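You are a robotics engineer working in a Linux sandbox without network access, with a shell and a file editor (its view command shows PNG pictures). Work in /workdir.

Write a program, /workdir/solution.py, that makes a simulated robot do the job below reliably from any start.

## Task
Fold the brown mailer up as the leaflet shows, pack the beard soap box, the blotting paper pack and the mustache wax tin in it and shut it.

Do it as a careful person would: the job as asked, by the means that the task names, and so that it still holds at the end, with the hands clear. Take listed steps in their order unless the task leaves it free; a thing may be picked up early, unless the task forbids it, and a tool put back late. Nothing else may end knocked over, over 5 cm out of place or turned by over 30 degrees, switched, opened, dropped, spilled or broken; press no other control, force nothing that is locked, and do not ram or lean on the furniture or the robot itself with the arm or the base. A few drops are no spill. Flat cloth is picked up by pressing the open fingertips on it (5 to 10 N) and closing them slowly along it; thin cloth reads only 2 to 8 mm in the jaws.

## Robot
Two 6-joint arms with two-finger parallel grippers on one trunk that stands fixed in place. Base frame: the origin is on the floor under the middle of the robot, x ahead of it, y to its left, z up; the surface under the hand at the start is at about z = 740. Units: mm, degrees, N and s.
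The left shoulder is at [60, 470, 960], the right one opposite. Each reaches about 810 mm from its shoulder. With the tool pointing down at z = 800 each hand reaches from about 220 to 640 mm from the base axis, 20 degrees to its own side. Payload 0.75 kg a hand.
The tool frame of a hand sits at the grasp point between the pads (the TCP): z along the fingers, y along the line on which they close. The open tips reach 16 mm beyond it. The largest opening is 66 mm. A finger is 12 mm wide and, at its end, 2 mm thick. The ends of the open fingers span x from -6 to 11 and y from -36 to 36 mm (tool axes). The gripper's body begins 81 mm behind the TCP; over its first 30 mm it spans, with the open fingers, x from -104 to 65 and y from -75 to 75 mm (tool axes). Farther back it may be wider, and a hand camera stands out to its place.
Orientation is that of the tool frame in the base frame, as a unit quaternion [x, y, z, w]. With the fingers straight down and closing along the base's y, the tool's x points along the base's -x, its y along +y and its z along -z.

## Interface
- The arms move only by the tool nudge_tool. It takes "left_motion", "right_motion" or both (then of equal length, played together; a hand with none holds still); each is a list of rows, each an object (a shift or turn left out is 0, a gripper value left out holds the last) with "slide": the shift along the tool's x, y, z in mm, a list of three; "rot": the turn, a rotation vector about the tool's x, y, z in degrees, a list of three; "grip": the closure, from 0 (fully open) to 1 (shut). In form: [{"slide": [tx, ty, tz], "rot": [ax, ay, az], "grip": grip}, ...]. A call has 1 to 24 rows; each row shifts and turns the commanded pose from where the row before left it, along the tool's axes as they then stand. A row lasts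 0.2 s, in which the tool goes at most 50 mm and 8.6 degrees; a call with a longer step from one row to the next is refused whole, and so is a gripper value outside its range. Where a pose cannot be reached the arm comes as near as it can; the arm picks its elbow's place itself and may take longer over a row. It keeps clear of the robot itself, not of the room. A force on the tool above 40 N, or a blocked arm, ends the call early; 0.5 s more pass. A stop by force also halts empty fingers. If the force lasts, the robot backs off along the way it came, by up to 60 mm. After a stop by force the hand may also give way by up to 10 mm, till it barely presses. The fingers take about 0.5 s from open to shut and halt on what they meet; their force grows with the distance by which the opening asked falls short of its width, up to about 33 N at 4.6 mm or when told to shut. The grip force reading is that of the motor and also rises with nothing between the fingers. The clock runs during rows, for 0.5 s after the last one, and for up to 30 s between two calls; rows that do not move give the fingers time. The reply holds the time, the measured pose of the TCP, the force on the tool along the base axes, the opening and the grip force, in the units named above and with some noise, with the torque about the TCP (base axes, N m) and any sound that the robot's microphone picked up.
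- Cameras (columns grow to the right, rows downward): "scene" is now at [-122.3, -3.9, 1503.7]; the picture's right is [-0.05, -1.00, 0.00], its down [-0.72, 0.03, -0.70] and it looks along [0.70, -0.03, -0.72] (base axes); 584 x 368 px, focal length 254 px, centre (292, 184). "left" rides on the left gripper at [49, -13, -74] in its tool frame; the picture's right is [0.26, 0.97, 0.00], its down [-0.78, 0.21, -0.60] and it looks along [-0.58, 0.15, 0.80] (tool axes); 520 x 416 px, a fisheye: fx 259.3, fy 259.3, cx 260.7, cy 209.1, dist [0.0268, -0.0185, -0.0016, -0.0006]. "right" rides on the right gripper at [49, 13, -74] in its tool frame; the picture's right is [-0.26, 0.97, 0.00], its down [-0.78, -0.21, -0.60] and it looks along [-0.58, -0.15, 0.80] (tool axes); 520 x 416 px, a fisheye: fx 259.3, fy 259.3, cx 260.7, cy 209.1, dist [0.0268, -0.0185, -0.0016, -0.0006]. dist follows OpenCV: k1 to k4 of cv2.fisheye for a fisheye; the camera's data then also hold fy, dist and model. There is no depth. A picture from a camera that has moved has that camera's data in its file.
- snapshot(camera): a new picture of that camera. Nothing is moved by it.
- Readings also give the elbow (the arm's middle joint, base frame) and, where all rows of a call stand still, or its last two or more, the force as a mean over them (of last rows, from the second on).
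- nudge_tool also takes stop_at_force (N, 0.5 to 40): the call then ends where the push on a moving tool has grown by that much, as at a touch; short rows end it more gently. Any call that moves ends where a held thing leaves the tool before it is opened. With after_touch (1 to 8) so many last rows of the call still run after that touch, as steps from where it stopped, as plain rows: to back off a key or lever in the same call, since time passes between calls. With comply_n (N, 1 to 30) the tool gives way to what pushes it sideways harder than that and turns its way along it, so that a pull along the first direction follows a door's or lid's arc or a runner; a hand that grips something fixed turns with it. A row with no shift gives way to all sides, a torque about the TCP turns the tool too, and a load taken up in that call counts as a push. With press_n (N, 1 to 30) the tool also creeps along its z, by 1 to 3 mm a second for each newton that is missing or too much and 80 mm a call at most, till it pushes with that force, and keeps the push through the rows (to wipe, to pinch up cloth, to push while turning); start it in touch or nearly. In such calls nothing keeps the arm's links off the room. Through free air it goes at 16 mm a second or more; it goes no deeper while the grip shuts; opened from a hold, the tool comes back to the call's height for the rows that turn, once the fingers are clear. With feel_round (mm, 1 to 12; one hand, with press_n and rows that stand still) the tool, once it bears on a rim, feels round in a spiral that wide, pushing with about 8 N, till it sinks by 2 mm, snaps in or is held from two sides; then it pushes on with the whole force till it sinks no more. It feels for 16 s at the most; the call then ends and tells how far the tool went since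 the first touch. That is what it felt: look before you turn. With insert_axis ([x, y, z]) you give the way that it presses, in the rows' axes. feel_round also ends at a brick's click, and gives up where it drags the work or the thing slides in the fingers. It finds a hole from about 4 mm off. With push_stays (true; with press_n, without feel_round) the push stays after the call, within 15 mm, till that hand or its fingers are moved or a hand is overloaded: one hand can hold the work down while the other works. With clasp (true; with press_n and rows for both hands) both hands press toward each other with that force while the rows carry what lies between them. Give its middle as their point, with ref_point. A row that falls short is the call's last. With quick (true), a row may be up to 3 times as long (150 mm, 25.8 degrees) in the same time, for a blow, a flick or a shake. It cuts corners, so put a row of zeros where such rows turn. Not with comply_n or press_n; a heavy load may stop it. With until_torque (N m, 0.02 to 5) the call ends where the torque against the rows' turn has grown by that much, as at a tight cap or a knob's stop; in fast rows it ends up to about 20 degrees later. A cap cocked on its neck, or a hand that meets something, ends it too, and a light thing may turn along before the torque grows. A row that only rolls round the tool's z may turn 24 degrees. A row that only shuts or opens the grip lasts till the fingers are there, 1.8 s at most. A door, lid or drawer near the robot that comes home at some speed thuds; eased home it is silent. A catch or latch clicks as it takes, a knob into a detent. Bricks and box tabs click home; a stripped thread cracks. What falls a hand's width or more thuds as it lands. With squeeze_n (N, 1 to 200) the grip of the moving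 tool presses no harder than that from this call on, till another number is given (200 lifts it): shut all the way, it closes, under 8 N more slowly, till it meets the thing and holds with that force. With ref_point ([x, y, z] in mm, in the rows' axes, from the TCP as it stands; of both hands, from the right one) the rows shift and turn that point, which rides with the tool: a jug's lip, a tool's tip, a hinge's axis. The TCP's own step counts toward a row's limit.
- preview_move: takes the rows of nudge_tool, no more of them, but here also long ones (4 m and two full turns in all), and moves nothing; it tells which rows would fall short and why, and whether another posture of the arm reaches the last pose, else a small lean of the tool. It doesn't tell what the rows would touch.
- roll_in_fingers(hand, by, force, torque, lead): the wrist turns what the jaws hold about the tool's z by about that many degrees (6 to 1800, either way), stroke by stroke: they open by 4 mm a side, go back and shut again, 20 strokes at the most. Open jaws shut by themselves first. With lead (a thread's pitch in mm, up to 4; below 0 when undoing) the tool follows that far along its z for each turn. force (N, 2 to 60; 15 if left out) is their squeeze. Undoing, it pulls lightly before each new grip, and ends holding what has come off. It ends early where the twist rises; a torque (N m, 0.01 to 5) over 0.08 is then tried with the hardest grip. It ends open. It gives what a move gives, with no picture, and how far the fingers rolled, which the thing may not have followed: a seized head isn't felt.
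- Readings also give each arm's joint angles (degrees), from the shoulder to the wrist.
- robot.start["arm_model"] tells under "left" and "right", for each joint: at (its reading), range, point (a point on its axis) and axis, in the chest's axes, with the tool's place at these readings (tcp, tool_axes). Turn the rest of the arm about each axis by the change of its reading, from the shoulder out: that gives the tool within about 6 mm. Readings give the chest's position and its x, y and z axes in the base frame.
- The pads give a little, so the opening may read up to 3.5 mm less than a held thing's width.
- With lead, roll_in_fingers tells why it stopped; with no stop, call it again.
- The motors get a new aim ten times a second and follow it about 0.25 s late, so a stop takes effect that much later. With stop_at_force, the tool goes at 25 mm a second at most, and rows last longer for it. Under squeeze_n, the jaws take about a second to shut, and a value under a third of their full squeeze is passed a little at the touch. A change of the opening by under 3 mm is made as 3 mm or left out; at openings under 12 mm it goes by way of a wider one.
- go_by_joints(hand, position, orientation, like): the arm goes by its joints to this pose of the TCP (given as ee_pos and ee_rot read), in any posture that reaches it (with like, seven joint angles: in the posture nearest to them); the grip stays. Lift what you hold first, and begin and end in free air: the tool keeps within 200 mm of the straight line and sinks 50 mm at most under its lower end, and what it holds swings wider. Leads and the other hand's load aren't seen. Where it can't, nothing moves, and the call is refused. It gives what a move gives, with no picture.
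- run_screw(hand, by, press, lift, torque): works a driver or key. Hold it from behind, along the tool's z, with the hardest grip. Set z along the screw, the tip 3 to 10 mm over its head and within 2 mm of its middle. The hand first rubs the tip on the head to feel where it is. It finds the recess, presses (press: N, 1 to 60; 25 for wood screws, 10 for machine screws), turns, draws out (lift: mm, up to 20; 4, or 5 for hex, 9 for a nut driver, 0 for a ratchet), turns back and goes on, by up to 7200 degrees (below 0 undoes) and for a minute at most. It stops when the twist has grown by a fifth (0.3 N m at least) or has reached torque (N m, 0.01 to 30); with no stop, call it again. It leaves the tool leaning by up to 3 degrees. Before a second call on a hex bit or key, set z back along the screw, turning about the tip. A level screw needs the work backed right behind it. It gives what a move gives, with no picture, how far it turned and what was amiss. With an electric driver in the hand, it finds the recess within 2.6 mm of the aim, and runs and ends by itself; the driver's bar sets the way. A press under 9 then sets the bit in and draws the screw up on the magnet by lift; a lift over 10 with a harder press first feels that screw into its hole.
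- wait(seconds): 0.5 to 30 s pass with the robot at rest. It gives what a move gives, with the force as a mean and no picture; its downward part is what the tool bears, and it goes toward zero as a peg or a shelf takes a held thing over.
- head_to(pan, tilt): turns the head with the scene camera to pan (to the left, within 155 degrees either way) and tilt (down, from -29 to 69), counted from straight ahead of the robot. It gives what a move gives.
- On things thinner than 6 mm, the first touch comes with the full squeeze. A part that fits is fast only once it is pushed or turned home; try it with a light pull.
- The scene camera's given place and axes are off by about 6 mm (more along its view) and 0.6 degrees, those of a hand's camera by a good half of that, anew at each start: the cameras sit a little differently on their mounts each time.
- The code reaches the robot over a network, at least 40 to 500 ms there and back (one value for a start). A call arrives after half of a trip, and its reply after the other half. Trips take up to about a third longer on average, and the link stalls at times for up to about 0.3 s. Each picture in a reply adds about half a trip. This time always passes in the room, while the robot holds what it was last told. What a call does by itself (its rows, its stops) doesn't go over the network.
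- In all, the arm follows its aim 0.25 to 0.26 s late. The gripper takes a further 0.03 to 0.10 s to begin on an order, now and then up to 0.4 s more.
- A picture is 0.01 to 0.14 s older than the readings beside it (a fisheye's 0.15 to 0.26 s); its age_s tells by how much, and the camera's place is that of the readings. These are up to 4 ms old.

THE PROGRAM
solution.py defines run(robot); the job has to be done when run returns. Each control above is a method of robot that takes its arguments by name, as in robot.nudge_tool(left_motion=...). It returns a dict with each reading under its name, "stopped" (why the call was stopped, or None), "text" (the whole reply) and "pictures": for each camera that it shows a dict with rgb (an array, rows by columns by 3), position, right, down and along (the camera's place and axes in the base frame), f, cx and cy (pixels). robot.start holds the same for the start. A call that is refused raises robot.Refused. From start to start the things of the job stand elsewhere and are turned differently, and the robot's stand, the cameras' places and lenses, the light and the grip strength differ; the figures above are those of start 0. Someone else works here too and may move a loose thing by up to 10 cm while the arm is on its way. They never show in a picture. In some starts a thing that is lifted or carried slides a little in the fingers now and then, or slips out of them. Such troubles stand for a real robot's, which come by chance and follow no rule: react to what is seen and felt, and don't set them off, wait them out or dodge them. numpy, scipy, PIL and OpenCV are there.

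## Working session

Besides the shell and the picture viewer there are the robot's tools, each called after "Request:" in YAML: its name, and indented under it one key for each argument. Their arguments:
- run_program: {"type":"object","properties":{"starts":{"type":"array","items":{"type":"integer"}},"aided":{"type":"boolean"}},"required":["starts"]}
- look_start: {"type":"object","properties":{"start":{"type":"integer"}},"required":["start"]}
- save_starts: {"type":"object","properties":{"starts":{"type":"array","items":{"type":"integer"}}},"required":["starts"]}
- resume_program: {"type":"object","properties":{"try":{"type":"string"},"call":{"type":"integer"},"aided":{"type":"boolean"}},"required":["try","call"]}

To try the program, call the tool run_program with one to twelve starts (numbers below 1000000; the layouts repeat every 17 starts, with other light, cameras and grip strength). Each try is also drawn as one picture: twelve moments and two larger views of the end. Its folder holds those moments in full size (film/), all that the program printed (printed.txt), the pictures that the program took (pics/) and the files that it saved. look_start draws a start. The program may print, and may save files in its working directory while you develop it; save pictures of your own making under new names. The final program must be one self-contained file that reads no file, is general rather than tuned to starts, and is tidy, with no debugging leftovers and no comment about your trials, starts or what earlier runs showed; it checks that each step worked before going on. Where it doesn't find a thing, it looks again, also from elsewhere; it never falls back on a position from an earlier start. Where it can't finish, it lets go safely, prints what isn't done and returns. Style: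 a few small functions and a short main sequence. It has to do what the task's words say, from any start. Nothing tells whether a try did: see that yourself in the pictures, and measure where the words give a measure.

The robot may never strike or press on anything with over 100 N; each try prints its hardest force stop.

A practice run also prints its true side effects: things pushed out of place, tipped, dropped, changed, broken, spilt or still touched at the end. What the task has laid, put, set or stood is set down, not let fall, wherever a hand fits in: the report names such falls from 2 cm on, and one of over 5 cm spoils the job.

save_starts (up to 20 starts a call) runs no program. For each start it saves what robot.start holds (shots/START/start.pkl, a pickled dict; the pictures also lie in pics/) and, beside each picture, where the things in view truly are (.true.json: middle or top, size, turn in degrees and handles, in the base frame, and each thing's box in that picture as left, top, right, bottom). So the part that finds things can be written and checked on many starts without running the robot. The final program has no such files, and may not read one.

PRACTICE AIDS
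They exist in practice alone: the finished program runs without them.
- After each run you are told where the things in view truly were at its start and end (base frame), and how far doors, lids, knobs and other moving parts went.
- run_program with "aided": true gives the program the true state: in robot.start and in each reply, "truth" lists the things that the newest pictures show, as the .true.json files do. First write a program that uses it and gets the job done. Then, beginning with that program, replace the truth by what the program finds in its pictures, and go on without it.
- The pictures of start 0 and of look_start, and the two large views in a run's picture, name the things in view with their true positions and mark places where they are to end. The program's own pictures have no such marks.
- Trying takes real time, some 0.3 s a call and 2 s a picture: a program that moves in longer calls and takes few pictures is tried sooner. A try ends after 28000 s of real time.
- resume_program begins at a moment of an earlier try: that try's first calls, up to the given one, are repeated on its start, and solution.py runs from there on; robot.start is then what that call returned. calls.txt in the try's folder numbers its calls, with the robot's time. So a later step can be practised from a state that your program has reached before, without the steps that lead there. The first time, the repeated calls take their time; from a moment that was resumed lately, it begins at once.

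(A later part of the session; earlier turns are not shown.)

```bash
cd /workdir; cat src/55_things.py src/60_rig.py src/65_hand.py src/70_setup.py
```

```text
# ---------------------------------------------------------------- the things to pack

SOAP, PAPER, TIN = "beard soap box", "blotting paper pack", "mustache wax tin"
SIZE = {SOAP: (66, 42, 20), PAPER: (62, 38, 18), TIN: (41, 41, 19)}
HUE = {SOAP: -130, PAPER: 22, TIN: 124}
COMPASS = np.array([rz(a)[:2, 0] for a in range(0, 360, 15)])


class Sighting:
    """A thing as it lies: the middle of its foot, the heading of its length, and its length, width and height."""

    def __init__(self, name, size, place, heading):
        self.name, self.size, self.place, self.heading = name, size, np.array(place, float), heading

    def corners(self):
        round_ = self.size[0] == self.size[1]
        foot = COMPASS if round_ else np.array([(1, 1), (1, 0), (1, -1), (-1, -1), (-1, 0), (-1, 1)])
        points = [(*(p * self.size[:2] / 2), z) for p in foot for z in (0, self.size[2])]
        return apply(pose(rz(self.heading), self.place), points)


def patches(picture, camera, name, level):
    """The patches of a thing's colour that could be it: where each lies, its pixels, and mm to a pixel there."""
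    mask = picture.coloured(HUE[name], 0.04 if picture.white > 250 else 0.09)
    mask = cv2.morphologyEx(mask.astype(np.uint8), cv2.MORPH_CLOSE, np.ones((3, 3)))
    for contour in cv2.findContours(mask, cv2.RETR_EXTERNAL, cv2.CHAIN_APPROX_NONE)[0]:
        pixels = contour[:, 0].astype(float)
        ray = camera[:3, :3] @ picture.rays(pixels.mean(0))
        distance = (level + 10 - camera[2, 3]) / min(ray[2], -1e-3)
        place, scale = camera[:3, 3] + distance * ray - 10 * UP, distance / picture.focal[0]
        if 250 < cv2.contourArea(contour) * scale ** 2 < 8000 and 130 < place[0] < 800 and abs(place[1]) < 620:
            yield place, pixels, scale


def find_thing(picture, camera, name, level=TABLE):
    """The thing's outline fitted to the patch of its colour; None unless all of it shows."""
    length, width, height = SIZE[name]
    lies = [(length, width, height)] + [(length, height, width), (width, height, length)] * (name != TIN)
    best, lowest = None, np.inf
    for place, pixels, scale in patches(picture, camera, name, level):
        extent = (pixels @ COMPASS.T).max(0) + 0.4

        def misfit(x, size):
            corners = Sighting(name, size, (x[0], x[1], level), x[2]).corners()
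            return (picture.project(apply(inv(camera), corners)) @ COMPASS.T).max(0) - extent

        for size in lies:
            headings = sorted(range(0, 180, 15), key=lambda a: np.std(misfit([*place[:2], a], size)))
            fit = least_squares(misfit, [*place[:2], headings[0]], args=(size,), x_scale=(1, 1, 3), max_nfev=12)
            miss = np.sqrt(np.mean(fit.fun ** 2)) * scale / (1.2 + scale) * (1 if size == lies[0] else 2)
            if miss < min(lowest, 1.3):
                best, lowest = Sighting(name, size, (*fit.x[:2], level), fit.x[2]), miss
                best.miss = miss
    return best


# ---------------------------------------------------------------- moving the arms

TIP = np.array([3.0, 0.0, 16.2])
OPENING = 66.0
STIFFNESS = np.radians([70.0, 265.0, 220.0, 28.0, 70.0, 10.0])
FRICTION = np.array([0.13, 0.85, 0.48, 0.14, 0.2, 0.22])
SAG = np.array([[0, 0, 0, 0], [-0.28, 2.33, 0.34, -0.17], [0, -0.34, 1.39, 0.25],
                [0, 0, 1.52, 1.38], [0, 0, -1.45, 0.82], [0, 0, 0, 1.04]])


def sag(hand, q):
    """How far its own weight pulls each joint from its aim."""
    points, axes, tool = chain(hand, q)
    masses = [points[2], points[3], tool[:3, 3], apply(tool, (-100, 0, 0))]
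    return sum(SAG[:, k] * (np.cross(axes, m - points) @ -UP) / 1000 for k, m in enumerate(masses))


class Way:
    """A waypoint: the tool's true pose, the opening, and the force with which the fingertips push."""

    def __init__(self, tool, gap=0.0, force=(0, 0, 0)):
        self.tool, self.gap, self.force = tool, gap, np.array(force, float)

    def toward(self, other, t):
        rot = self.tool[:3, :3] @ Rotation.from_rotvec(t * rotvec(self.tool[:3, :3].T @ other.tool[:3, :3]), degrees=True).as_matrix()
        tip = (1 - t) * apply(self.tool, TIP) + t * apply(other.tool, TIP)
        return Way(pose(rot, tip - rot @ TIP), (1 - t) * self.gap + t * other.gap, (1 - t) * self.force + t * other.force)

    def shifted(self, shift, gap=None, force=(0, 0, 0)):
        return Way(pose(None, shift) @ self.tool, self.gap if gap is None else gap, force)


class Arm:
    """What one arm was last told, and how to make its soft joints go where they should."""

    def __init__(self, hand, belief, reply):
        self.hand, self.belief = hand, belief
        self.read(reply)
        self.restart(self.resting(), OPENING)

    def resting(self):
        """The command that holds the arm where it is, which is what a stop leaves it with."""
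        return forward(self.hand, self.q - sag(self.hand, self.q))

    def restart(self, command, gap):
        self.command, self.way = command, Way(self.tool(), gap)
        self.aim, self.heading, self.trim = self.q.copy(), np.zeros(6), np.zeros(6)

    def read(self, reply):
        rot = Rotation.from_quat(reply[self.hand + "_ee_rot"]).as_matrix()
        self.reading = pose(rot, reply[self.hand + "_ee_pos"])
        self.q = inverse(self.hand, self.reading)
        self.gap = reply[self.hand + "_finger_gap"]
        self.force = np.array(reply[self.hand + "_ft_force"])

    def tool(self):
        return self.belief.tool(self.hand, self.q)

    def tip(self, finger=0):
        return apply(self.tool(), TIP + (0, finger * self.gap / 2, 0))

    def plan(self, way):
        """The command for a waypoint, with the joints' sag, friction and give allowed for."""
        q = self.belief.joints(self.hand, way.tool)
        moved = np.abs(q - self.aim) > 0.04
        self.heading = np.where(moved, np.sign(q - self.aim), self.heading)
        self.aim, self.way = np.where(moved, q, self.aim), way
        push = torques(self.hand, q, TIP, way.force) / STIFFNESS
        command = forward(self.hand, np.clip(q - sag(self.hand, q) + FRICTION * self.heading + self.trim + push, *RANGE))
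        return command, float(np.clip(1 - way.gap / OPENING, 0, 1))


def split(step, grip, count):
    """One step as so many rows."""
    spin, rows = rotvec(step[:3, :3]) / count, []
    for k in range(count):
        slide = Rotation.from_rotvec(-k * spin, degrees=True).apply(step[:3, 3] / count)
        rows.append({"slide": slide.tolist(), "rot": spin.tolist(), "grip": grip})
    return rows


class Rig:
    """Both arms, the cameras and what is known of the mailer."""

    def __init__(self, robot):
        self.robot, self.belief = robot, Belief()
        self.arms = {hand: Arm(hand, self.belief, robot.start) for hand in SIDE}
        self.hands = {hand: Hand(self, hand) for hand in SIDE}
        self.clicks, self.carrying = 0, False

    def take(self, reply):
        self.reply = reply
        self.clicks += reply.get("heard", "").count("click")
        for arm in self.arms.values():
            arm.read(reply)

    def move(self, paths, step=20.0):
        """Take each hand named through its waypoints, at most `step` mm in a row."""
        plan = []
        for ways in zip(*paths.values()):
            starts = [self.arms[hand].way for hand in paths]
            count = max(self.row_count(a, b, step) for a, b in zip(starts, ways))
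            for t in np.arange(1, count + 1) / count:
                plan.append({hand: self.arms[hand].plan(a.toward(b, t)) for hand, a, b in zip(paths, starts, ways)})
        for _ in range(4):
            plan = self.play(plan)
            if not plan:
                return
        raise Unfinished("a move was stopped again and again")

    def play(self, plan):
        """Send commands as rows. Returns those that are left when a thing has slid off the fingers."""
        rows, origin = {hand: [] for hand in plan[0]}, []
        for k, commands in enumerate(plan):
            steps = {hand: inv(self.arms[hand].command) @ command for hand, (command, _) in commands.items()}
            parts = 1 + int(max(max(np.linalg.norm(s[:3, 3]) / 48, np.linalg.norm(rotvec(s[:3, :3])) / 8.3) for s in steps.values()))
            origin += [k] * parts
            for hand, (command, grip) in commands.items():
                rows[hand] += split(steps[hand], grip, parts)
                self.arms[hand].command = command
        size = int(np.ceil(len(origin) / np.ceil(len(origin) / 24)))
        for k in range(0, len(origin), size):
            self.take(self.robot.nudge_tool(**{hand + "_motion": r[k:k + size] for hand, r in rows.items()}))
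            stop = self.reply["stopped"] or "out of reach" * ("out of reach" in self.reply["text"])
            if "left the tool" in stop and not self.carrying:
                for hand in rows:
                    self.arms[hand].command = self.arms[hand].resting()
                return plan[origin[k + int(re.search(r"row (\d+)", stop).group(1)) - 1]:]
            if stop:
                for hand in rows:
                    self.arms[hand].restart(self.arms[hand].resting(), self.arms[hand].way.gap)
                raise Unfinished(f"a move was stopped: {stop}")
        return []

    @staticmethod
    def row_count(a, b, step):
        shift = np.linalg.norm(apply(a.tool, TIP) - apply(b.tool, TIP))
        spin = np.linalg.norm(rotvec(a.tool[:3, :3].T @ b.tool[:3, :3]))
        return 1 + int(max(shift / step, spin / min(7, 0.6 * step), np.linalg.norm(a.force - b.force) / 3))

    def go(self, hand, *ways, step=20.0):
        self.move({hand: list(ways)}, step)

    def settle(self, hand, tolerance=0.7):
        """Work off what is left between a free hand and its waypoint."""
        arm = self.arms[hand]
        for _ in range(3):
            if np.linalg.norm(arm.tip() - apply(arm.way.tool, TIP)) < tolerance:
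                break
            miss = self.belief.joints(hand, arm.way.tool) - arm.q
            arm.trim += np.where(miss * arm.heading > 0, 0.7, 0.4) * miss
            arm.aim = arm.q.copy()
            self.go(hand, arm.way, arm.way)

    def jump(self, hand, tool):
        """A long move in free air, by the joints."""
        arm = self.arms[hand]
        q = self.belief.joints(hand, tool)
        arm.command = forward(hand, q - sag(hand, q))
        self.take(self.robot.go_by_joints(hand=hand, position=arm.command[:3, 3].tolist(),
                                          orientation=Rotation.from_matrix(arm.command[:3, :3]).as_quat().tolist(),
                                          like=np.insert(q, 2, 0).tolist()))
        arm.restart(arm.command, arm.way.gap)

    def swing(self, hand, way):
        """A move in free air, straight in the joints."""
        start, end = (self.belief.joints(hand, w.tool) for w in (self.arms[hand].way, way))
        self.arms[hand].trim[:] = 0
        count = 1 + int(max(np.abs(end - start) * (2, 2, 2, 1, 1, 1)) / 7)
        self.go(hand, *[Way(self.belief.tool(hand, q), way.gap) for q in np.linspace(start, end, count + 1)[1:]], step=45)

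    def feel(self, hand, way, force, direction=-UP, reach=12.0, step=0.7):
        """Creep on from a waypoint until something pushes back with that force."""
        arm = self.arms[hand]
        self.go(hand, way.shifted(-2 * direction), way, step=3)
        idle = min(-arm.force @ direction, 4.0)
        for depth in np.arange(step, reach, step):
            self.go(hand, way.shifted(depth * direction))
            if -arm.force @ direction - idle > force:
                return
        raise Unfinished("a fingertip met nothing where it should have")

    def press(self, hand, force):
        """Bear down with a hand that touches, until it reads about that force."""
        arm = self.arms[hand]
        for _ in range(5):
            if arm.force[2] > force - 1.5:
                break
            self.go(hand, arm.way.shifted(0 * UP, force=arm.way.force - 0.5 * (force - arm.force[2]) * UP))

    def grip(self, hand, gap):
        """Move the fingers alone. Returns the opening that they reach."""
        arm = self.arms[hand]
        arm.way = arm.way.shifted(0 * UP, gap, arm.way.force)
        self.take(self.robot.nudge_tool(**{hand + "_motion": [{"grip": 1 - gap / OPENING}]}))
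        return arm.gap

    def pause(self, seconds):
        self.take(self.robot.wait(seconds=seconds))

    def picture(self, camera):
        return Picture(self.robot.snapshot(camera=camera)["pictures"][camera])

    def look(self, camera, reaches=(12, 7, 4, 3)):
        self.seen = self.picture(camera)
        return self.belief.update(camera, self.seen, reaches)


def attitude(heading, lean=0.0, toward=0.0):
    """The tool pointing down with the camera's side toward `heading`, its wrist then leant toward an azimuth."""
    return turn(rz(toward) @ (0, 1, 0), lean) @ rz(heading + 180) @ ry(180)


def at(rot, point, gap=0.0, finger=0, force=(0, 0, 0)):
    """The waypoint with the middle between the fingertips (or one of them: +1, -1) at a point."""
    return Way(pose(rot, np.asarray(point, float) - rot @ (TIP + (0, finger * gap / 2, 0))), gap, force)


def home(hand):
    """Over the things beside the mailer."""
    return at(attitude(180), (350, 330 * SIDE[hand], 1000), OPENING)


def post(hand):
    """Beside the mailer, with the camera on it."""
    s = SIDE[hand]
    return at(attitude(90 * s, 30, 90 * s), (345, 10 + 215 * s, 970), OPENING)


class Hand:
    """An arm at work on the mailer. Places are given as for the left hand, in the mailer's frame.

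    A stance is the heading of the hand's camera side, the wrist's lean and the azimuth that it leans to."""

    def __init__(self, rig, name):
        self.rig, self.name, self.arm, self.side = rig, name, rig.arms[name], SIDE[name]
        self.mirror = np.array([1, self.side, 1])
        self.busy, self.way_out = False, None

    def way(self, point, stance, gap=0.0, finger=0, force=(0, 0, 0)):
        box, (heading, lean, toward) = self.rig.belief.box(), stance
        rot = box[:3, :3] @ attitude(heading * self.side, lean, toward * self.side)
        return at(rot, apply(box, point * self.mirror), gap, finger * self.side, self.along(force))

    def along(self, vector):
        return self.rig.belief.box()[:3, :3] @ (vector * self.mirror)

    def squared(self, heading, lean, toward):
        """The stance that stays the same to the robot however the mailer is turned."""
        askew = self.side * self.rig.belief.place()[2]
        return heading - askew, lean, toward - askew

    def tip(self, finger=0):
        return apply(inv(self.rig.belief.box()), self.arm.tip(finger * self.side)) * self.mirror

    def spot(self, panel, point, angles):
        """Where a point of a panel, given in the flat blank, lies at these hinge angles."""
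        return apply(fold(angles)[panel], point)

    def go(self, *ways, step=12.0):
        self.rig.go(self.name, *ways, step=step)

    def shift(self, vector, gap=None, step=20.0):
        self.go(self.arm.way.shifted(self.along(vector), gap), step=step)

    def swing(self, way):
        self.busy, self.way_out = True, None
        self.rig.swing(self.name, way)

    def leave(self, *shifts):
        """Stop pushing, let go and withdraw: by these shifts, the way it came, or back along the fingers."""
        self.shift((0, 0, 0))
        if self.arm.gap > self.arm.way.gap + 1.5:
            self.rig.grip(self.name, min(max(self.arm.gap + 8, 36), OPENING))
        for vector in shifts or self.way_out or ():
            self.shift(vector, step=np.linalg.norm(vector) / 4 + 2)
        if not shifts and not self.way_out:
            back = -50 * self.arm.way.tool[:3, 2]
            self.go(self.arm.way.shifted(back), self.arm.way.shifted(back + 50 * UP))
        self.rig.swing(self.name, post(self.name))
        self.busy = False

    def land(self, point, stance, force, above=(0, 0, 60), height=1.4):
        """Press down on a place of the card with the shut fingertips."""
        point = np.array([*point, height + 5.6])
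        self.swing(self.way(point + above, stance))
        self.go(self.way(point + 4 * UP, stance), step=20)
        self.way_out = (0, 0, 10), above
        self.rig.feel(self.name, self.way(point, stance), 2.0)
        self.rig.press(self.name, force)

    def hold(self, point, stance, force, above=(0, 0, 60), height=1.4):
        self.land(point, stance, force, above, height)
        survey(self.rig)
        if np.linalg.norm(self.tip()[:2] - point) > 14:
            raise Unfinished("the mailer is not under the holding hand")

    def hold_ridge(self):
        self.hold((-25, 89), (0, 45, 90), 16, (0, 30, 50), 64.5)

    def clamp(self, force=10.0, place=36.0, lean=20.0):
        """Take the standing front wall between the fingers, bring the mailer to the bench and bear down on it."""
        belief, way = self.rig.belief, self.way(np.array([-FLOOR_U, place, 33]), (-90, lean, 90), 44)
        self.swing(way.shifted(self.along((-45, 10, 75))))
        self.go(way.shifted(self.along((-14, 0, 42))), way)
        self.way_out = (-12, 5, 45), (-35, 10, 35)
        self.rig.settle(self.name, 1.5)
        if not 0.8 < self.rig.grip(self.name, 0) < 6:
            raise Unfinished("the front wall is not between the fingers")
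        if not belief.near(BENCH, 12, 4):
            start = belief.box()
            belief.x[belief.PLACE] = BENCH
            self.go(Way(belief.box() @ inv(start) @ self.arm.way.tool), step=8)
        self.rig.press(self.name, force)
        survey(self.rig)


# ---------------------------------------------------------------- finding the mailer

def find_mailer(rig):
    """Find the flat blank from the head, turning it if need be."""
    belief = rig.belief
    for pan, tilt in ((0, 55), (12, 48), (-12, 62), (0, 55)):
        rig.take(rig.robot.head_to(pan=pan, tilt=tilt))
        scene = rig.picture("scene")
        place = find_blank(scene, belief.camera("scene", scene))
        if place is not None:
            belief.reset(belief.PLACE, place, (20, 20, 4))
            if belief.update("scene", scene, (7, 4, 3, 2)) > GOOD_FIT:
                return
    raise Unfinished("the mailer is nowhere to be seen")


def calibrate(rig):
    """Learn how the cameras sit and how the joints misread, from the fingers and from several views of the blank."""
    belief = rig.belief
    for hand in SIDE:
        rig.jump(hand, home(hand).tool)
        belief.reset(belief.CAMERA[hand], *fit_fingers(rig.picture(hand), hand, rig.arms[hand].gap)[:2])
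    find_mailer(rig)
    views = (180, 20, 90, (0, 40, 130)), (90, 35, 90, (10, 120, 90)), (150, 25, 30, (60, 20, 110))
    for hand, s in SIDE.items():
        good = 0
        for heading, lean, toward, shift in 2 * views:
            point = belief.box()[:3, 3] + np.multiply(shift, (1, s, 1))
            way = at(attitude(heading * s, lean, toward * s), np.maximum(point, (290, -np.inf, 0)), OPENING)
            while np.linalg.norm(apply(way.tool, (0, 0, -HAND)) - shoulder(hand)) > 570:
                way = way.shifted((-3, 10 * s, 0))
            rig.go(hand, way, way, step=40)
            if rig.look(hand, (28, 20, 12, 7, 4, 3)) > GOOD_FIT:
                good += 1
            else:
                say('view failed', hand, heading)
                rig.go(hand, home(hand), step=40)
                find_mailer(rig)
            if good == 3:
                break
        rig.go(hand, home(hand), step=40)
```

```bash
cd /workdir; cat src/80_steps.py
```

```text
# ---------------------------------------------------------------- folding

# The mailer is folded at the bench. While its lid lies flat it needs more room ahead, and so lies nearer.
BENCH, NEAR = np.array([362, 10, 0]), np.array([278, 10, 0])


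def drag(rig, place):
    """Slide the blank to a place with a fingertip on each side of it."""
    belief, hands, start = rig.belief, rig.hands.values(), rig.belief.box()
    points = (-10, 125), (35, 125), (40, 75), (88, 112), (175, 105)
    for hand in hands:
        ahead = [min(apply(box, (*p, 0) * hand.mirror)[0] for box in (start, box_at(place))) > 260 for p in points]
        hand.land(points[np.argmax(ahead)], hand.squared(180, 30, 90), 9)
    paths = {hand.name: [] for hand in hands}
    for stage in np.linspace(belief.place(), place, 6)[1:]:
        for hand in hands:
            tip = apply(hand.arm.way.tool, TIP)
            shift = apply(box_at(stage) @ inv(start), tip) - tip
            paths[hand.name].append(hand.arm.way.shifted(shift, force=hand.arm.way.force + 4 * unit(shift) - 2 * UP))
    belief.x[belief.PLACE] = place
    rig.move(paths, step=6)
    rig.move({hand.name: [hand.arm.way.shifted(0 * UP), hand.arm.way.shifted(8 * UP)] for hand in hands}, step=3)


def push(hand, holder, ways, step=8.0):
    """Take a hand through waypoints while the holding hand sets itself against the push."""
    rest = holder.arm.way
    braced = [rest.shifted(0 * UP, force=rest.force[2] * UP - 0.55 * way.force * (1, 1, 0)) for way in ways]
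    hand.rig.move({hand.name: ways, holder.name: braced}, step)
    watch(hand, holder)


def force_home(hand, holder, way, limit=22.0):
    """Bear down until the fingertip is as deep as the waypoint or presses with the limit, and let the crease set."""
    want, normal = apply(way.tool, TIP), unit(way.force)
    for _ in range(12):
        push(hand, holder, [way], step=4)
        short = (want - hand.arm.tip()) @ normal
        if short < 0.7 or hand.arm.force[2] > limit:
            break
        way = way.shifted(-min(short, 2.0) * UP, force=way.force)
    hand.rig.pause(6)
    watch(hand, holder)


def pry(hand, holder, panel, edge, inward, heading, shape, angles, force):
    """Lift a flat panel with one upright finger against its cut edge; shape(angle) gives the hinge angles.

    The first stroke holds by friction alone and leaves the edge a little up; the second gets under it."""
    rig, edge, inward = hand.rig, np.array([*edge, 0.0]), unit([*inward, 0])
    outward = np.degrees(np.arctan2(-inward[1], -inward[0]))
    finger, outside = np.sign(wrap(heading - outward)), edge - 5 * inward

    def way(point, force=0.0):
        return hand.way(point, (heading, 6, outward), OPENING, finger, force * inward)

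    def stage(angle, depth, force):
        point = hand.spot(panel, edge, shape(angle))
        return way(point + (level - min(depth, point[2] / 2)) * UP - (force == 0) * 6 * inward, force)

    def stroke(top, depth):
        hand.go(stage(0, 0, 0.1), stage(0, 0, 2), step=2)
        push(hand, holder, [stage(0, 0, force)])
        push(hand, holder, [stage(a, depth, force if a < 30 else 0.55 * force) for a in np.linspace(0, top, 9)[1:]], 5)
        rig.pause(3)

    def find_table():
        hand.go(way(outside + 9 * UP))
        rig.feel(hand.name, way(outside + 4 * UP), 2.0)
        return hand.tip(finger)[2] + 0.4

    hand.swing(way(outside + 60 * UP))
    hand.go(way(outside + 25 * UP))
    rig.belief.loosen(3, 1)
    rig.look(hand.name)
    level = find_table()
    stroke(angles[0], 0)
    push(hand, holder, [stage(t * angles[0], 0, 0) for t in (1, 0.6, 0.3)], 10)
    level = find_table()
    stroke(angles[1], 10)


def lift_lid(hand, holder):
    """Pry the lid up by its wing, so that it stands off the table afterwards."""
    WATCH[:] = "back", "lid", "left wing"
    holder.hold((5, -38), (90, 30, 90), 16)
    pry(hand, holder, "left wing", (212, 115), (-0.94, -0.34), 110, lambda a: {"back": a, "lid": min(8, 0.4 * a)}, (23, 52), 9)
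    push(hand, holder, [hand.arm.way.shifted(hand.along(v)) for v in ((20, 10, -10), (60, 25, -45))], 10)
    hand.leave((15, 40, 70))
    hand.rig.belief.expect({"back": 25, "lid": 0}, 5)


def fold_front(hand, holder):
    """Card springs back by a good third, so the wall is folded far over. The blank is then drawn nearer."""
    def way(angle, pushing=1):
        frame = fold({"front": angle})["front"]
        edge = hand.spot("front", (-119.4, 42, -1.4), {"front": angle})
        normal, down = (frame[:3, 2], frame[:3, 0]) if angle > 90 else (np.array([1, 0, 0]), -UP)
        stance = -90, np.interp(angle, (45, 100), (6, 20)), np.interp(angle, (45, 75), (180, 100))
        return hand.way(edge + 10 * down, stance, OPENING, 1, pushing * 4.5 * normal)

    WATCH[:] = "front", "back", "left front ear"
    holder.hold((12, 3), (-90, 30, 60), 22, (0, 0, 110))
    start = hand.rig.belief.angles()["front"]
    if start < 50:
        pry(hand, holder, "front", (-119.4, 42), (1, 0), -90, lambda a: {"front": a}, (26, 45), 13)
    else:
        hand.swing(way(40, 0).shifted(70 * UP))
        hand.go(way(40, 0))
    push(hand, holder, [way(a) for a in range(55, 146, 10)], 10)
    force_home(hand, holder, way(153))
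    push(hand, holder, [way(a, 0) for a in range(140, 75, -15)], 12)
    hand.leave((-15, 10, 60))
    hand.rig.belief.expect({"front": 92}, 4)
    hand.rig.belief.expect({"left front ear": -20, "right front ear": -20}, 20)
    if hand.rig.belief.place()[0] > 345:
        holder.go(holder.arm.way.shifted((-30, 0, 0), force=(-5, 0, -14)), step=5)
        hand.rig.belief.x[Belief.PLACE] -= 30, 0, 0


def fold_back(hand, holder):
    """Swing the lid over with a level finger under the tuck flap, then slide down it and press on the back wall."""
    def way(angle, reach=245, pushing=1):
        angles = {"back": angle, "lid": pushing * np.interp(reach, (120, 245), (0, 7))}
        lean = min(np.interp(angle, (25, 50), (74, 80)), np.interp(reach, (170, 245), (40, 80)))
        toward = np.interp(angle, (25, 50), (14, 0)) + np.interp(reach, (105, 245), (70, 90))
        point = reach, np.interp(reach, (105, 245), (30, 60)), np.interp(reach, (170, 245), (-3.5, -10))
        force = pushing * 200 / (reach - FLOOR_U) * fold(angles)["lid"][:3, 2]
        stance = np.interp(angle, (40, 130), (95, 160)), lean, toward
        return hand.way(hand.spot("lid", point, angles), stance, force=force)

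    WATCH[:] = "back", "lid", "front", "left back ear"
    holder.hold((-10, 147), (180, 38, 90), 20, (0, 30, 60))
    start = hand.rig.belief.angles()["back"] - 6
    hand.swing(way(start, pushing=0).shifted(hand.along((0, 100, 10))))
    hand.go(way(start, pushing=0))
    push(hand, holder, [way(a) for a in np.linspace(start, 130, 10)[1:]], 10)
    push(hand, holder, [way(130, reach) for reach in (220, 195, 170, 140, 105)], 6)
    force_home(hand, holder, way(151, 105))
    push(hand, holder, [way(131, r, 0.3) for r in (105, 145, 195)] + [way(a, pushing=0) for a in range(125, 75, -12)], 10)
    hand.leave((0, 100, 0))
    hand.rig.belief.expect({"back": 88, "lid": 0}, 4)
    hand.rig.belief.expect({"left back ear": -10, "right back ear": -10}, 15)


def fold_flap(hand, holder, way, behind, top):
    """Push a flap from behind round its upright crease, wait for the crease to set and let it come back."""
    start = way(-10, 0).shifted(hand.along(behind))
    hand.swing(start.shifted(hand.along((0, 85, 65))))
    hand.go(start)
    push(hand, holder, [way(a) for a in np.linspace(-10, top, 11)], 10)
    hand.rig.pause(5)
    push(hand, holder, [way(a, 0) for a in range(135, 74, -15)], 12)
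    hand.shift((0, 90, 65))


def flap_stance(angle, wall):
    stances = {"front": ((200, 55, 90), (200, 55, 77)), "back": ((-20, 55, 90), (0, 55, 103))}[wall]
    return [np.interp(angle, (60, 140), pair) for pair in zip(*stances)]


def fold_ear(hand, holder, wall):
    """The ear is pushed low down, where the push hardly bends its wall."""
    ear, end = f"left {wall} ear", np.sign(PANELS[wall][1][0])

    def way(angle, pushing=1):
        angles = {wall: 87, ear: angle}
        point = hand.spot(ear, (75 * end, 131, -3 - 3 * abs(np.cos(np.radians(angle)))), angles)
        return hand.way(point, flap_stance(angle, wall), force=pushing * 1.8 * fold(angles)[ear][:3, 2])

    WATCH[:] = f"{hand.name} {wall} ear", wall
    fold_flap(hand, holder, way, (40 * end, -10, 0), 150)
    hand.rig.belief.expect({f"{hand.name} {wall} ear": 90}, 8)


def square_back(hand, holder):
    """Push the back wall upright again by its lid's wing: the ears' creases have drawn it open."""
    ways = [hand.way(hand.spot("lid", (182, 122, -6), {"back": a}), (0, 55, 85)) for a in (65, 85, 97)]
    WATCH[:] = "front", "back", "lid"
    hand.swing(ways[0].shifted(hand.along((0, 80, 70))))
    hand.go(ways[0])
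    push(hand, holder, ways[1:], 6)
    hand.rig.settle(hand.name, 2.0)
    watch(hand, holder)
    hand.go(ways[0])
    hand.shift((0, 80, 70))


def fold_ears(hand, holder):
    holder.clamp()
    fold_ear(hand, holder, "back")
    if hand.rig.belief.angles()[holder.name + " back ear"] > 45:
        square_back(hand, holder)
    fold_ear(hand, holder, "front")
    hand.leave((0, 5, 20))
    hand.rig.belief.expect({"front": 89, "back": 87}, 4)


# The side walls are worked on at this u, clear of the lid.
SIDE_U = -8


def rolling(hand, outer, curl, reach, pushing=1):
    """A fingertip on the inner wall, so far from its crease; the other finger comes up to the outer wall."""
    top = np.interp(curl, (25, 50, 135), (4, 16, 98))
    angles = {"left outer": outer, "left top": top, "left inner": curl - top}
    point = hand.spot("left inner", (SIDE_U, 163.1 + reach, -2), angles)
    lean, gap = np.interp(curl, (135, 155), (10, 0)), np.interp(curl, (135, 155), (OPENING, 50))
    force = np.interp(curl, (20, 35), (0.4, 1)) * 150 / (reach + 5) * fold(angles)["left inner"][:3, 2]
    force[1] = min(force[1], np.interp(curl, (60, 100), (0, -1.5)))
    return hand.way(point, (0, lean, 90), gap, 1, pushing * force)


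def raise_side(hand, holder):
    def prying(angle):
        outer, curl = np.interp(angle, (0, 28, 70), (0, 5, 35)), np.interp(angle, (0, 28, 70), (0, 28, 42))
        return {"left outer": outer, "left top": 0.3 * curl, "left inner": 0.7 * curl}

    def raising(outer):
        edge = hand.spot("left inner", (SIDE_U, 225.3, -1.4), {"left outer": outer, "left top": 10, "left inner": 28})
        return hand.way(edge - 12 * UP, (0, 6, 90), np.interp(outer, (40, 80), (OPENING, 25)), -1, (0, -2, 0))

    pry(hand, holder, "left inner", (SIDE_U, 225.3), (0, -1), 0, prying, (22, 70), 10)
    push(hand, holder, [raising(a) for a in (45, 58, 70, 80, 90)])
    hand.rig.pause(3)
    push(hand, holder, [hand.arm.way.shifted(hand.along(v)) for v in ((0, 20, 10), (0, 90, 30), (0, 150, 30))], 15)
    hand.go(rolling(hand, 45, 15, 50, 0).shifted(hand.along((0, 20, 0))))


def roll_side(hand, holder):
    """Roll the inner wall over the ears, pushing close to the creases first so that the wall's top bends too."""
    stages = [(a, 22, 50) for a in (50, 70, 90)] + [(90, 25, 17)]
    stages += [(90, c, np.interp(c, (110, 156), (17, 58))) for c in (45, 60, 80, 100, 115, 130, 140, 148, 156)]
    for stage in stages:
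        push(hand, holder, [rolling(hand, *stage)])


def latch_side(hand, holder):
    """Squeeze the rolled wall together and draw the inner wall down until both its tabs have clicked."""
    rig, clicks = hand.rig, hand.rig.clicks
    for height in (10, 30, 20, 35):
        if height > 10:
            hand.go(hand.way(np.array([SIDE_U, 89, height]), (0, 0, 90), 24))
        rig.grip(hand.name, 0)
        watch(hand, holder)
        top = hand.tip()[2]
        for force in range(8, 40, 4):
            hand.go(hand.arm.way.shifted(0 * UP, force=-force * UP))
            if hand.tip()[2] < top - 3 or hand.arm.force[2] > 29:
                break
        watch(hand, holder)
        hand.shift((0, 0, 0))
        rig.grip(hand.name, 24)
        watch(hand, holder)
        if rig.clicks >= clicks + 2:
            break
    hand.leave((0, 0, 100))


def fold_side(hand, holder):
    WATCH[:] = [f"{hand.name} {n}" for n in ("outer", "top", "inner", "front ear", "back ear")] + ["front", "back"]
    holder.clamp(20)
    raise_side(hand, holder)
    mark(hand.rig, 'raised ' + hand.name, '')
    roll_side(hand, holder)
    mark(hand.rig, 'rolled ' + hand.name, '')
    latch_side(hand, holder)
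    hand.rig.belief.expect({f"{hand.name} {part}": 90 for part in ("outer", "front ear", "back ear")}, 2)
    hand.rig.belief.expect({f"{hand.name} top": 82, f"{hand.name} inner": 97, "front": 90, "back": 89}, 2)


def seat_side(hand):
    """Bear on the top of a side wall until its tabs are home."""
    WATCH[:] = [f"{hand.name} {n}" for n in ("outer", "top", "inner", "front ear", "back ear")] + ["front", "back"]
    rig, way = hand.rig, hand.way(np.array([-28, 87, 72]), (-90, 10, 90), 14)
    hand.swing(way.shifted(50 * UP))
    hand.go(way.shifted(4 * UP))
    rig.settle(hand.name)
    rig.feel(hand.name, way, 3.0)
    for force in (12, 20, 30):
        rig.press(hand.name, force)
        watch(hand, hand)
    rig.pause(3)
    hand.leave((0, 0, 10), (0, 0, 50))
    rig.belief.expect({f"{hand.name} top": 88, f"{hand.name} inner": 91}, 1)


# ---------------------------------------------------------------- shutting

def fold_tuck(hand, holder):
    """Take the tuck flap by its corner and turn it about its crease. Left a little open, it holds the lid shut."""
    rig = hand.rig
    holder.hold_ridge()
    box, angles = rig.belief.box(), rig.belief.angles()
    upright = {"back": angles["back"], "lid": angles["lid"]}
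    grasp = hand.way(hand.spot("tuck", (252, 52, 0), upright), (-90, 60, 90), 30)

    def way(angle, gap, out=0.0):
        moved = box @ fold({"back": 90, "tuck": angle})["tuck"] @ inv(box @ fold(upright)["tuck"])
        return Way(moved @ grasp.tool @ pose(None, (0, 0, -out)), gap)

    WATCH[:] = "back", "lid", "tuck"
    hand.swing(way(angles["tuck"], 30, 60))
    hand.go(way(angles["tuck"], 30))
    rig.settle(hand.name, 1.5)
    rig.grip(hand.name, 4)
    push(hand, holder, [way(a, 4) for a in np.linspace(angles["tuck"], 120, 9)[1:]], 10)
    rig.pause(5)
    push(hand, holder, [way(a, 4) for a in (100, 85, 70)], 10)
    rig.grip(hand.name, 30)
    hand.leave((0, 55, 30))
    rig.belief.expect({"tuck": 66, "lid": 2}, 5)


def fold_wing(hand, holder):
    def way(angle, pushing=1):
        angles = {"back": 89, "lid": pushing * np.interp(angle, (0, 30, 90, 150), (0, 7, 0, -4)), "left wing": angle}
        point = hand.spot("left wing", (168, 125, -3 - 3 * abs(np.cos(np.radians(angle)))), angles)
        return hand.way(point, flap_stance(angle, "back"), force=pushing * 3 * fold(angles)["left wing"][:3, 2])

    WATCH[:] = "back", "lid", "tuck", hand.name + " wing"
    holder.clamp(20, 20, 10)
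    fold_flap(hand, holder, way, (15, 0, 0), 152)
    hand.leave((0, 5, 10))
    hand.rig.belief.expect({hand.name + " wing": 95, "lid": 0}, 5)


def shut_lid(hand, holder):
    """One fingertip on the tuck flap and one on the lid bring the lid down with the flap inside the front wall."""
    def both(lid, tuck, on_lid, on_tuck, forward, down):
        angles = {"back": 89.5, "lid": lid, "tuck": tuck}
        rear = hand.spot("lid", (229 - on_lid, 30, -1.4), angles)
        front = hand.spot("tuck", (229 + on_tuck, 30, -1.4), angles)
        u, _, z = rear - front
        tilt = np.degrees(np.arctan2(z, u))
        stance = -90, np.hypot(tilt, 22), np.degrees(np.arctan2(22, -tilt))
        return hand.way((rear + front) / 2, stance, np.hypot(u, z), force=(forward, 0, -down))

    def one(panel, reach, lid, tuck, down):
        point = hand.spot(panel, (reach, 30, -1.4), {"back": 89.5, "lid": lid, "tuck": tuck})
        return hand.way(point, (-90, 22, 90), OPENING, 1 if panel == "tuck" else -1, (0, 0, -down))

    WATCH[:] = "back", "lid", "tuck", "left wing", "right wing", "front"
    holder.hold_ridge()
    ways = [one("tuck", 271, 0, tuck, down) for tuck, down in ((55, 0), (80, 2), (100, 3))]
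    ways += [both(*stage) for stage in ((3, 116, 20, 42, 0, 3), (15, 116, 27, 41, -2, 4), (30, 116, 35, 39, -1, 5),
                                        (45, 116, 43, 37, 0, 6), (55, 116, 48, 35, 1, 6), (63, 116, 52, 31, 2, 6),
                                        (72, 110, 54, 24, 2, 6))]
    ways += [one("lid", 175, lid, 90, down) for lid, down in ((76, 5), (83, 6), (90, 8), (91, 14))]
    hand.swing(ways[0].shifted(30 * UP))
    for way in ways:
        push(hand, holder, [way], 6)
    hand.rig.pause(5)
    hand.leave((0, 0, 10), (0, 0, 60))
    hand.rig.belief.expect({"lid": 90, "tuck": 89}, 3)
```

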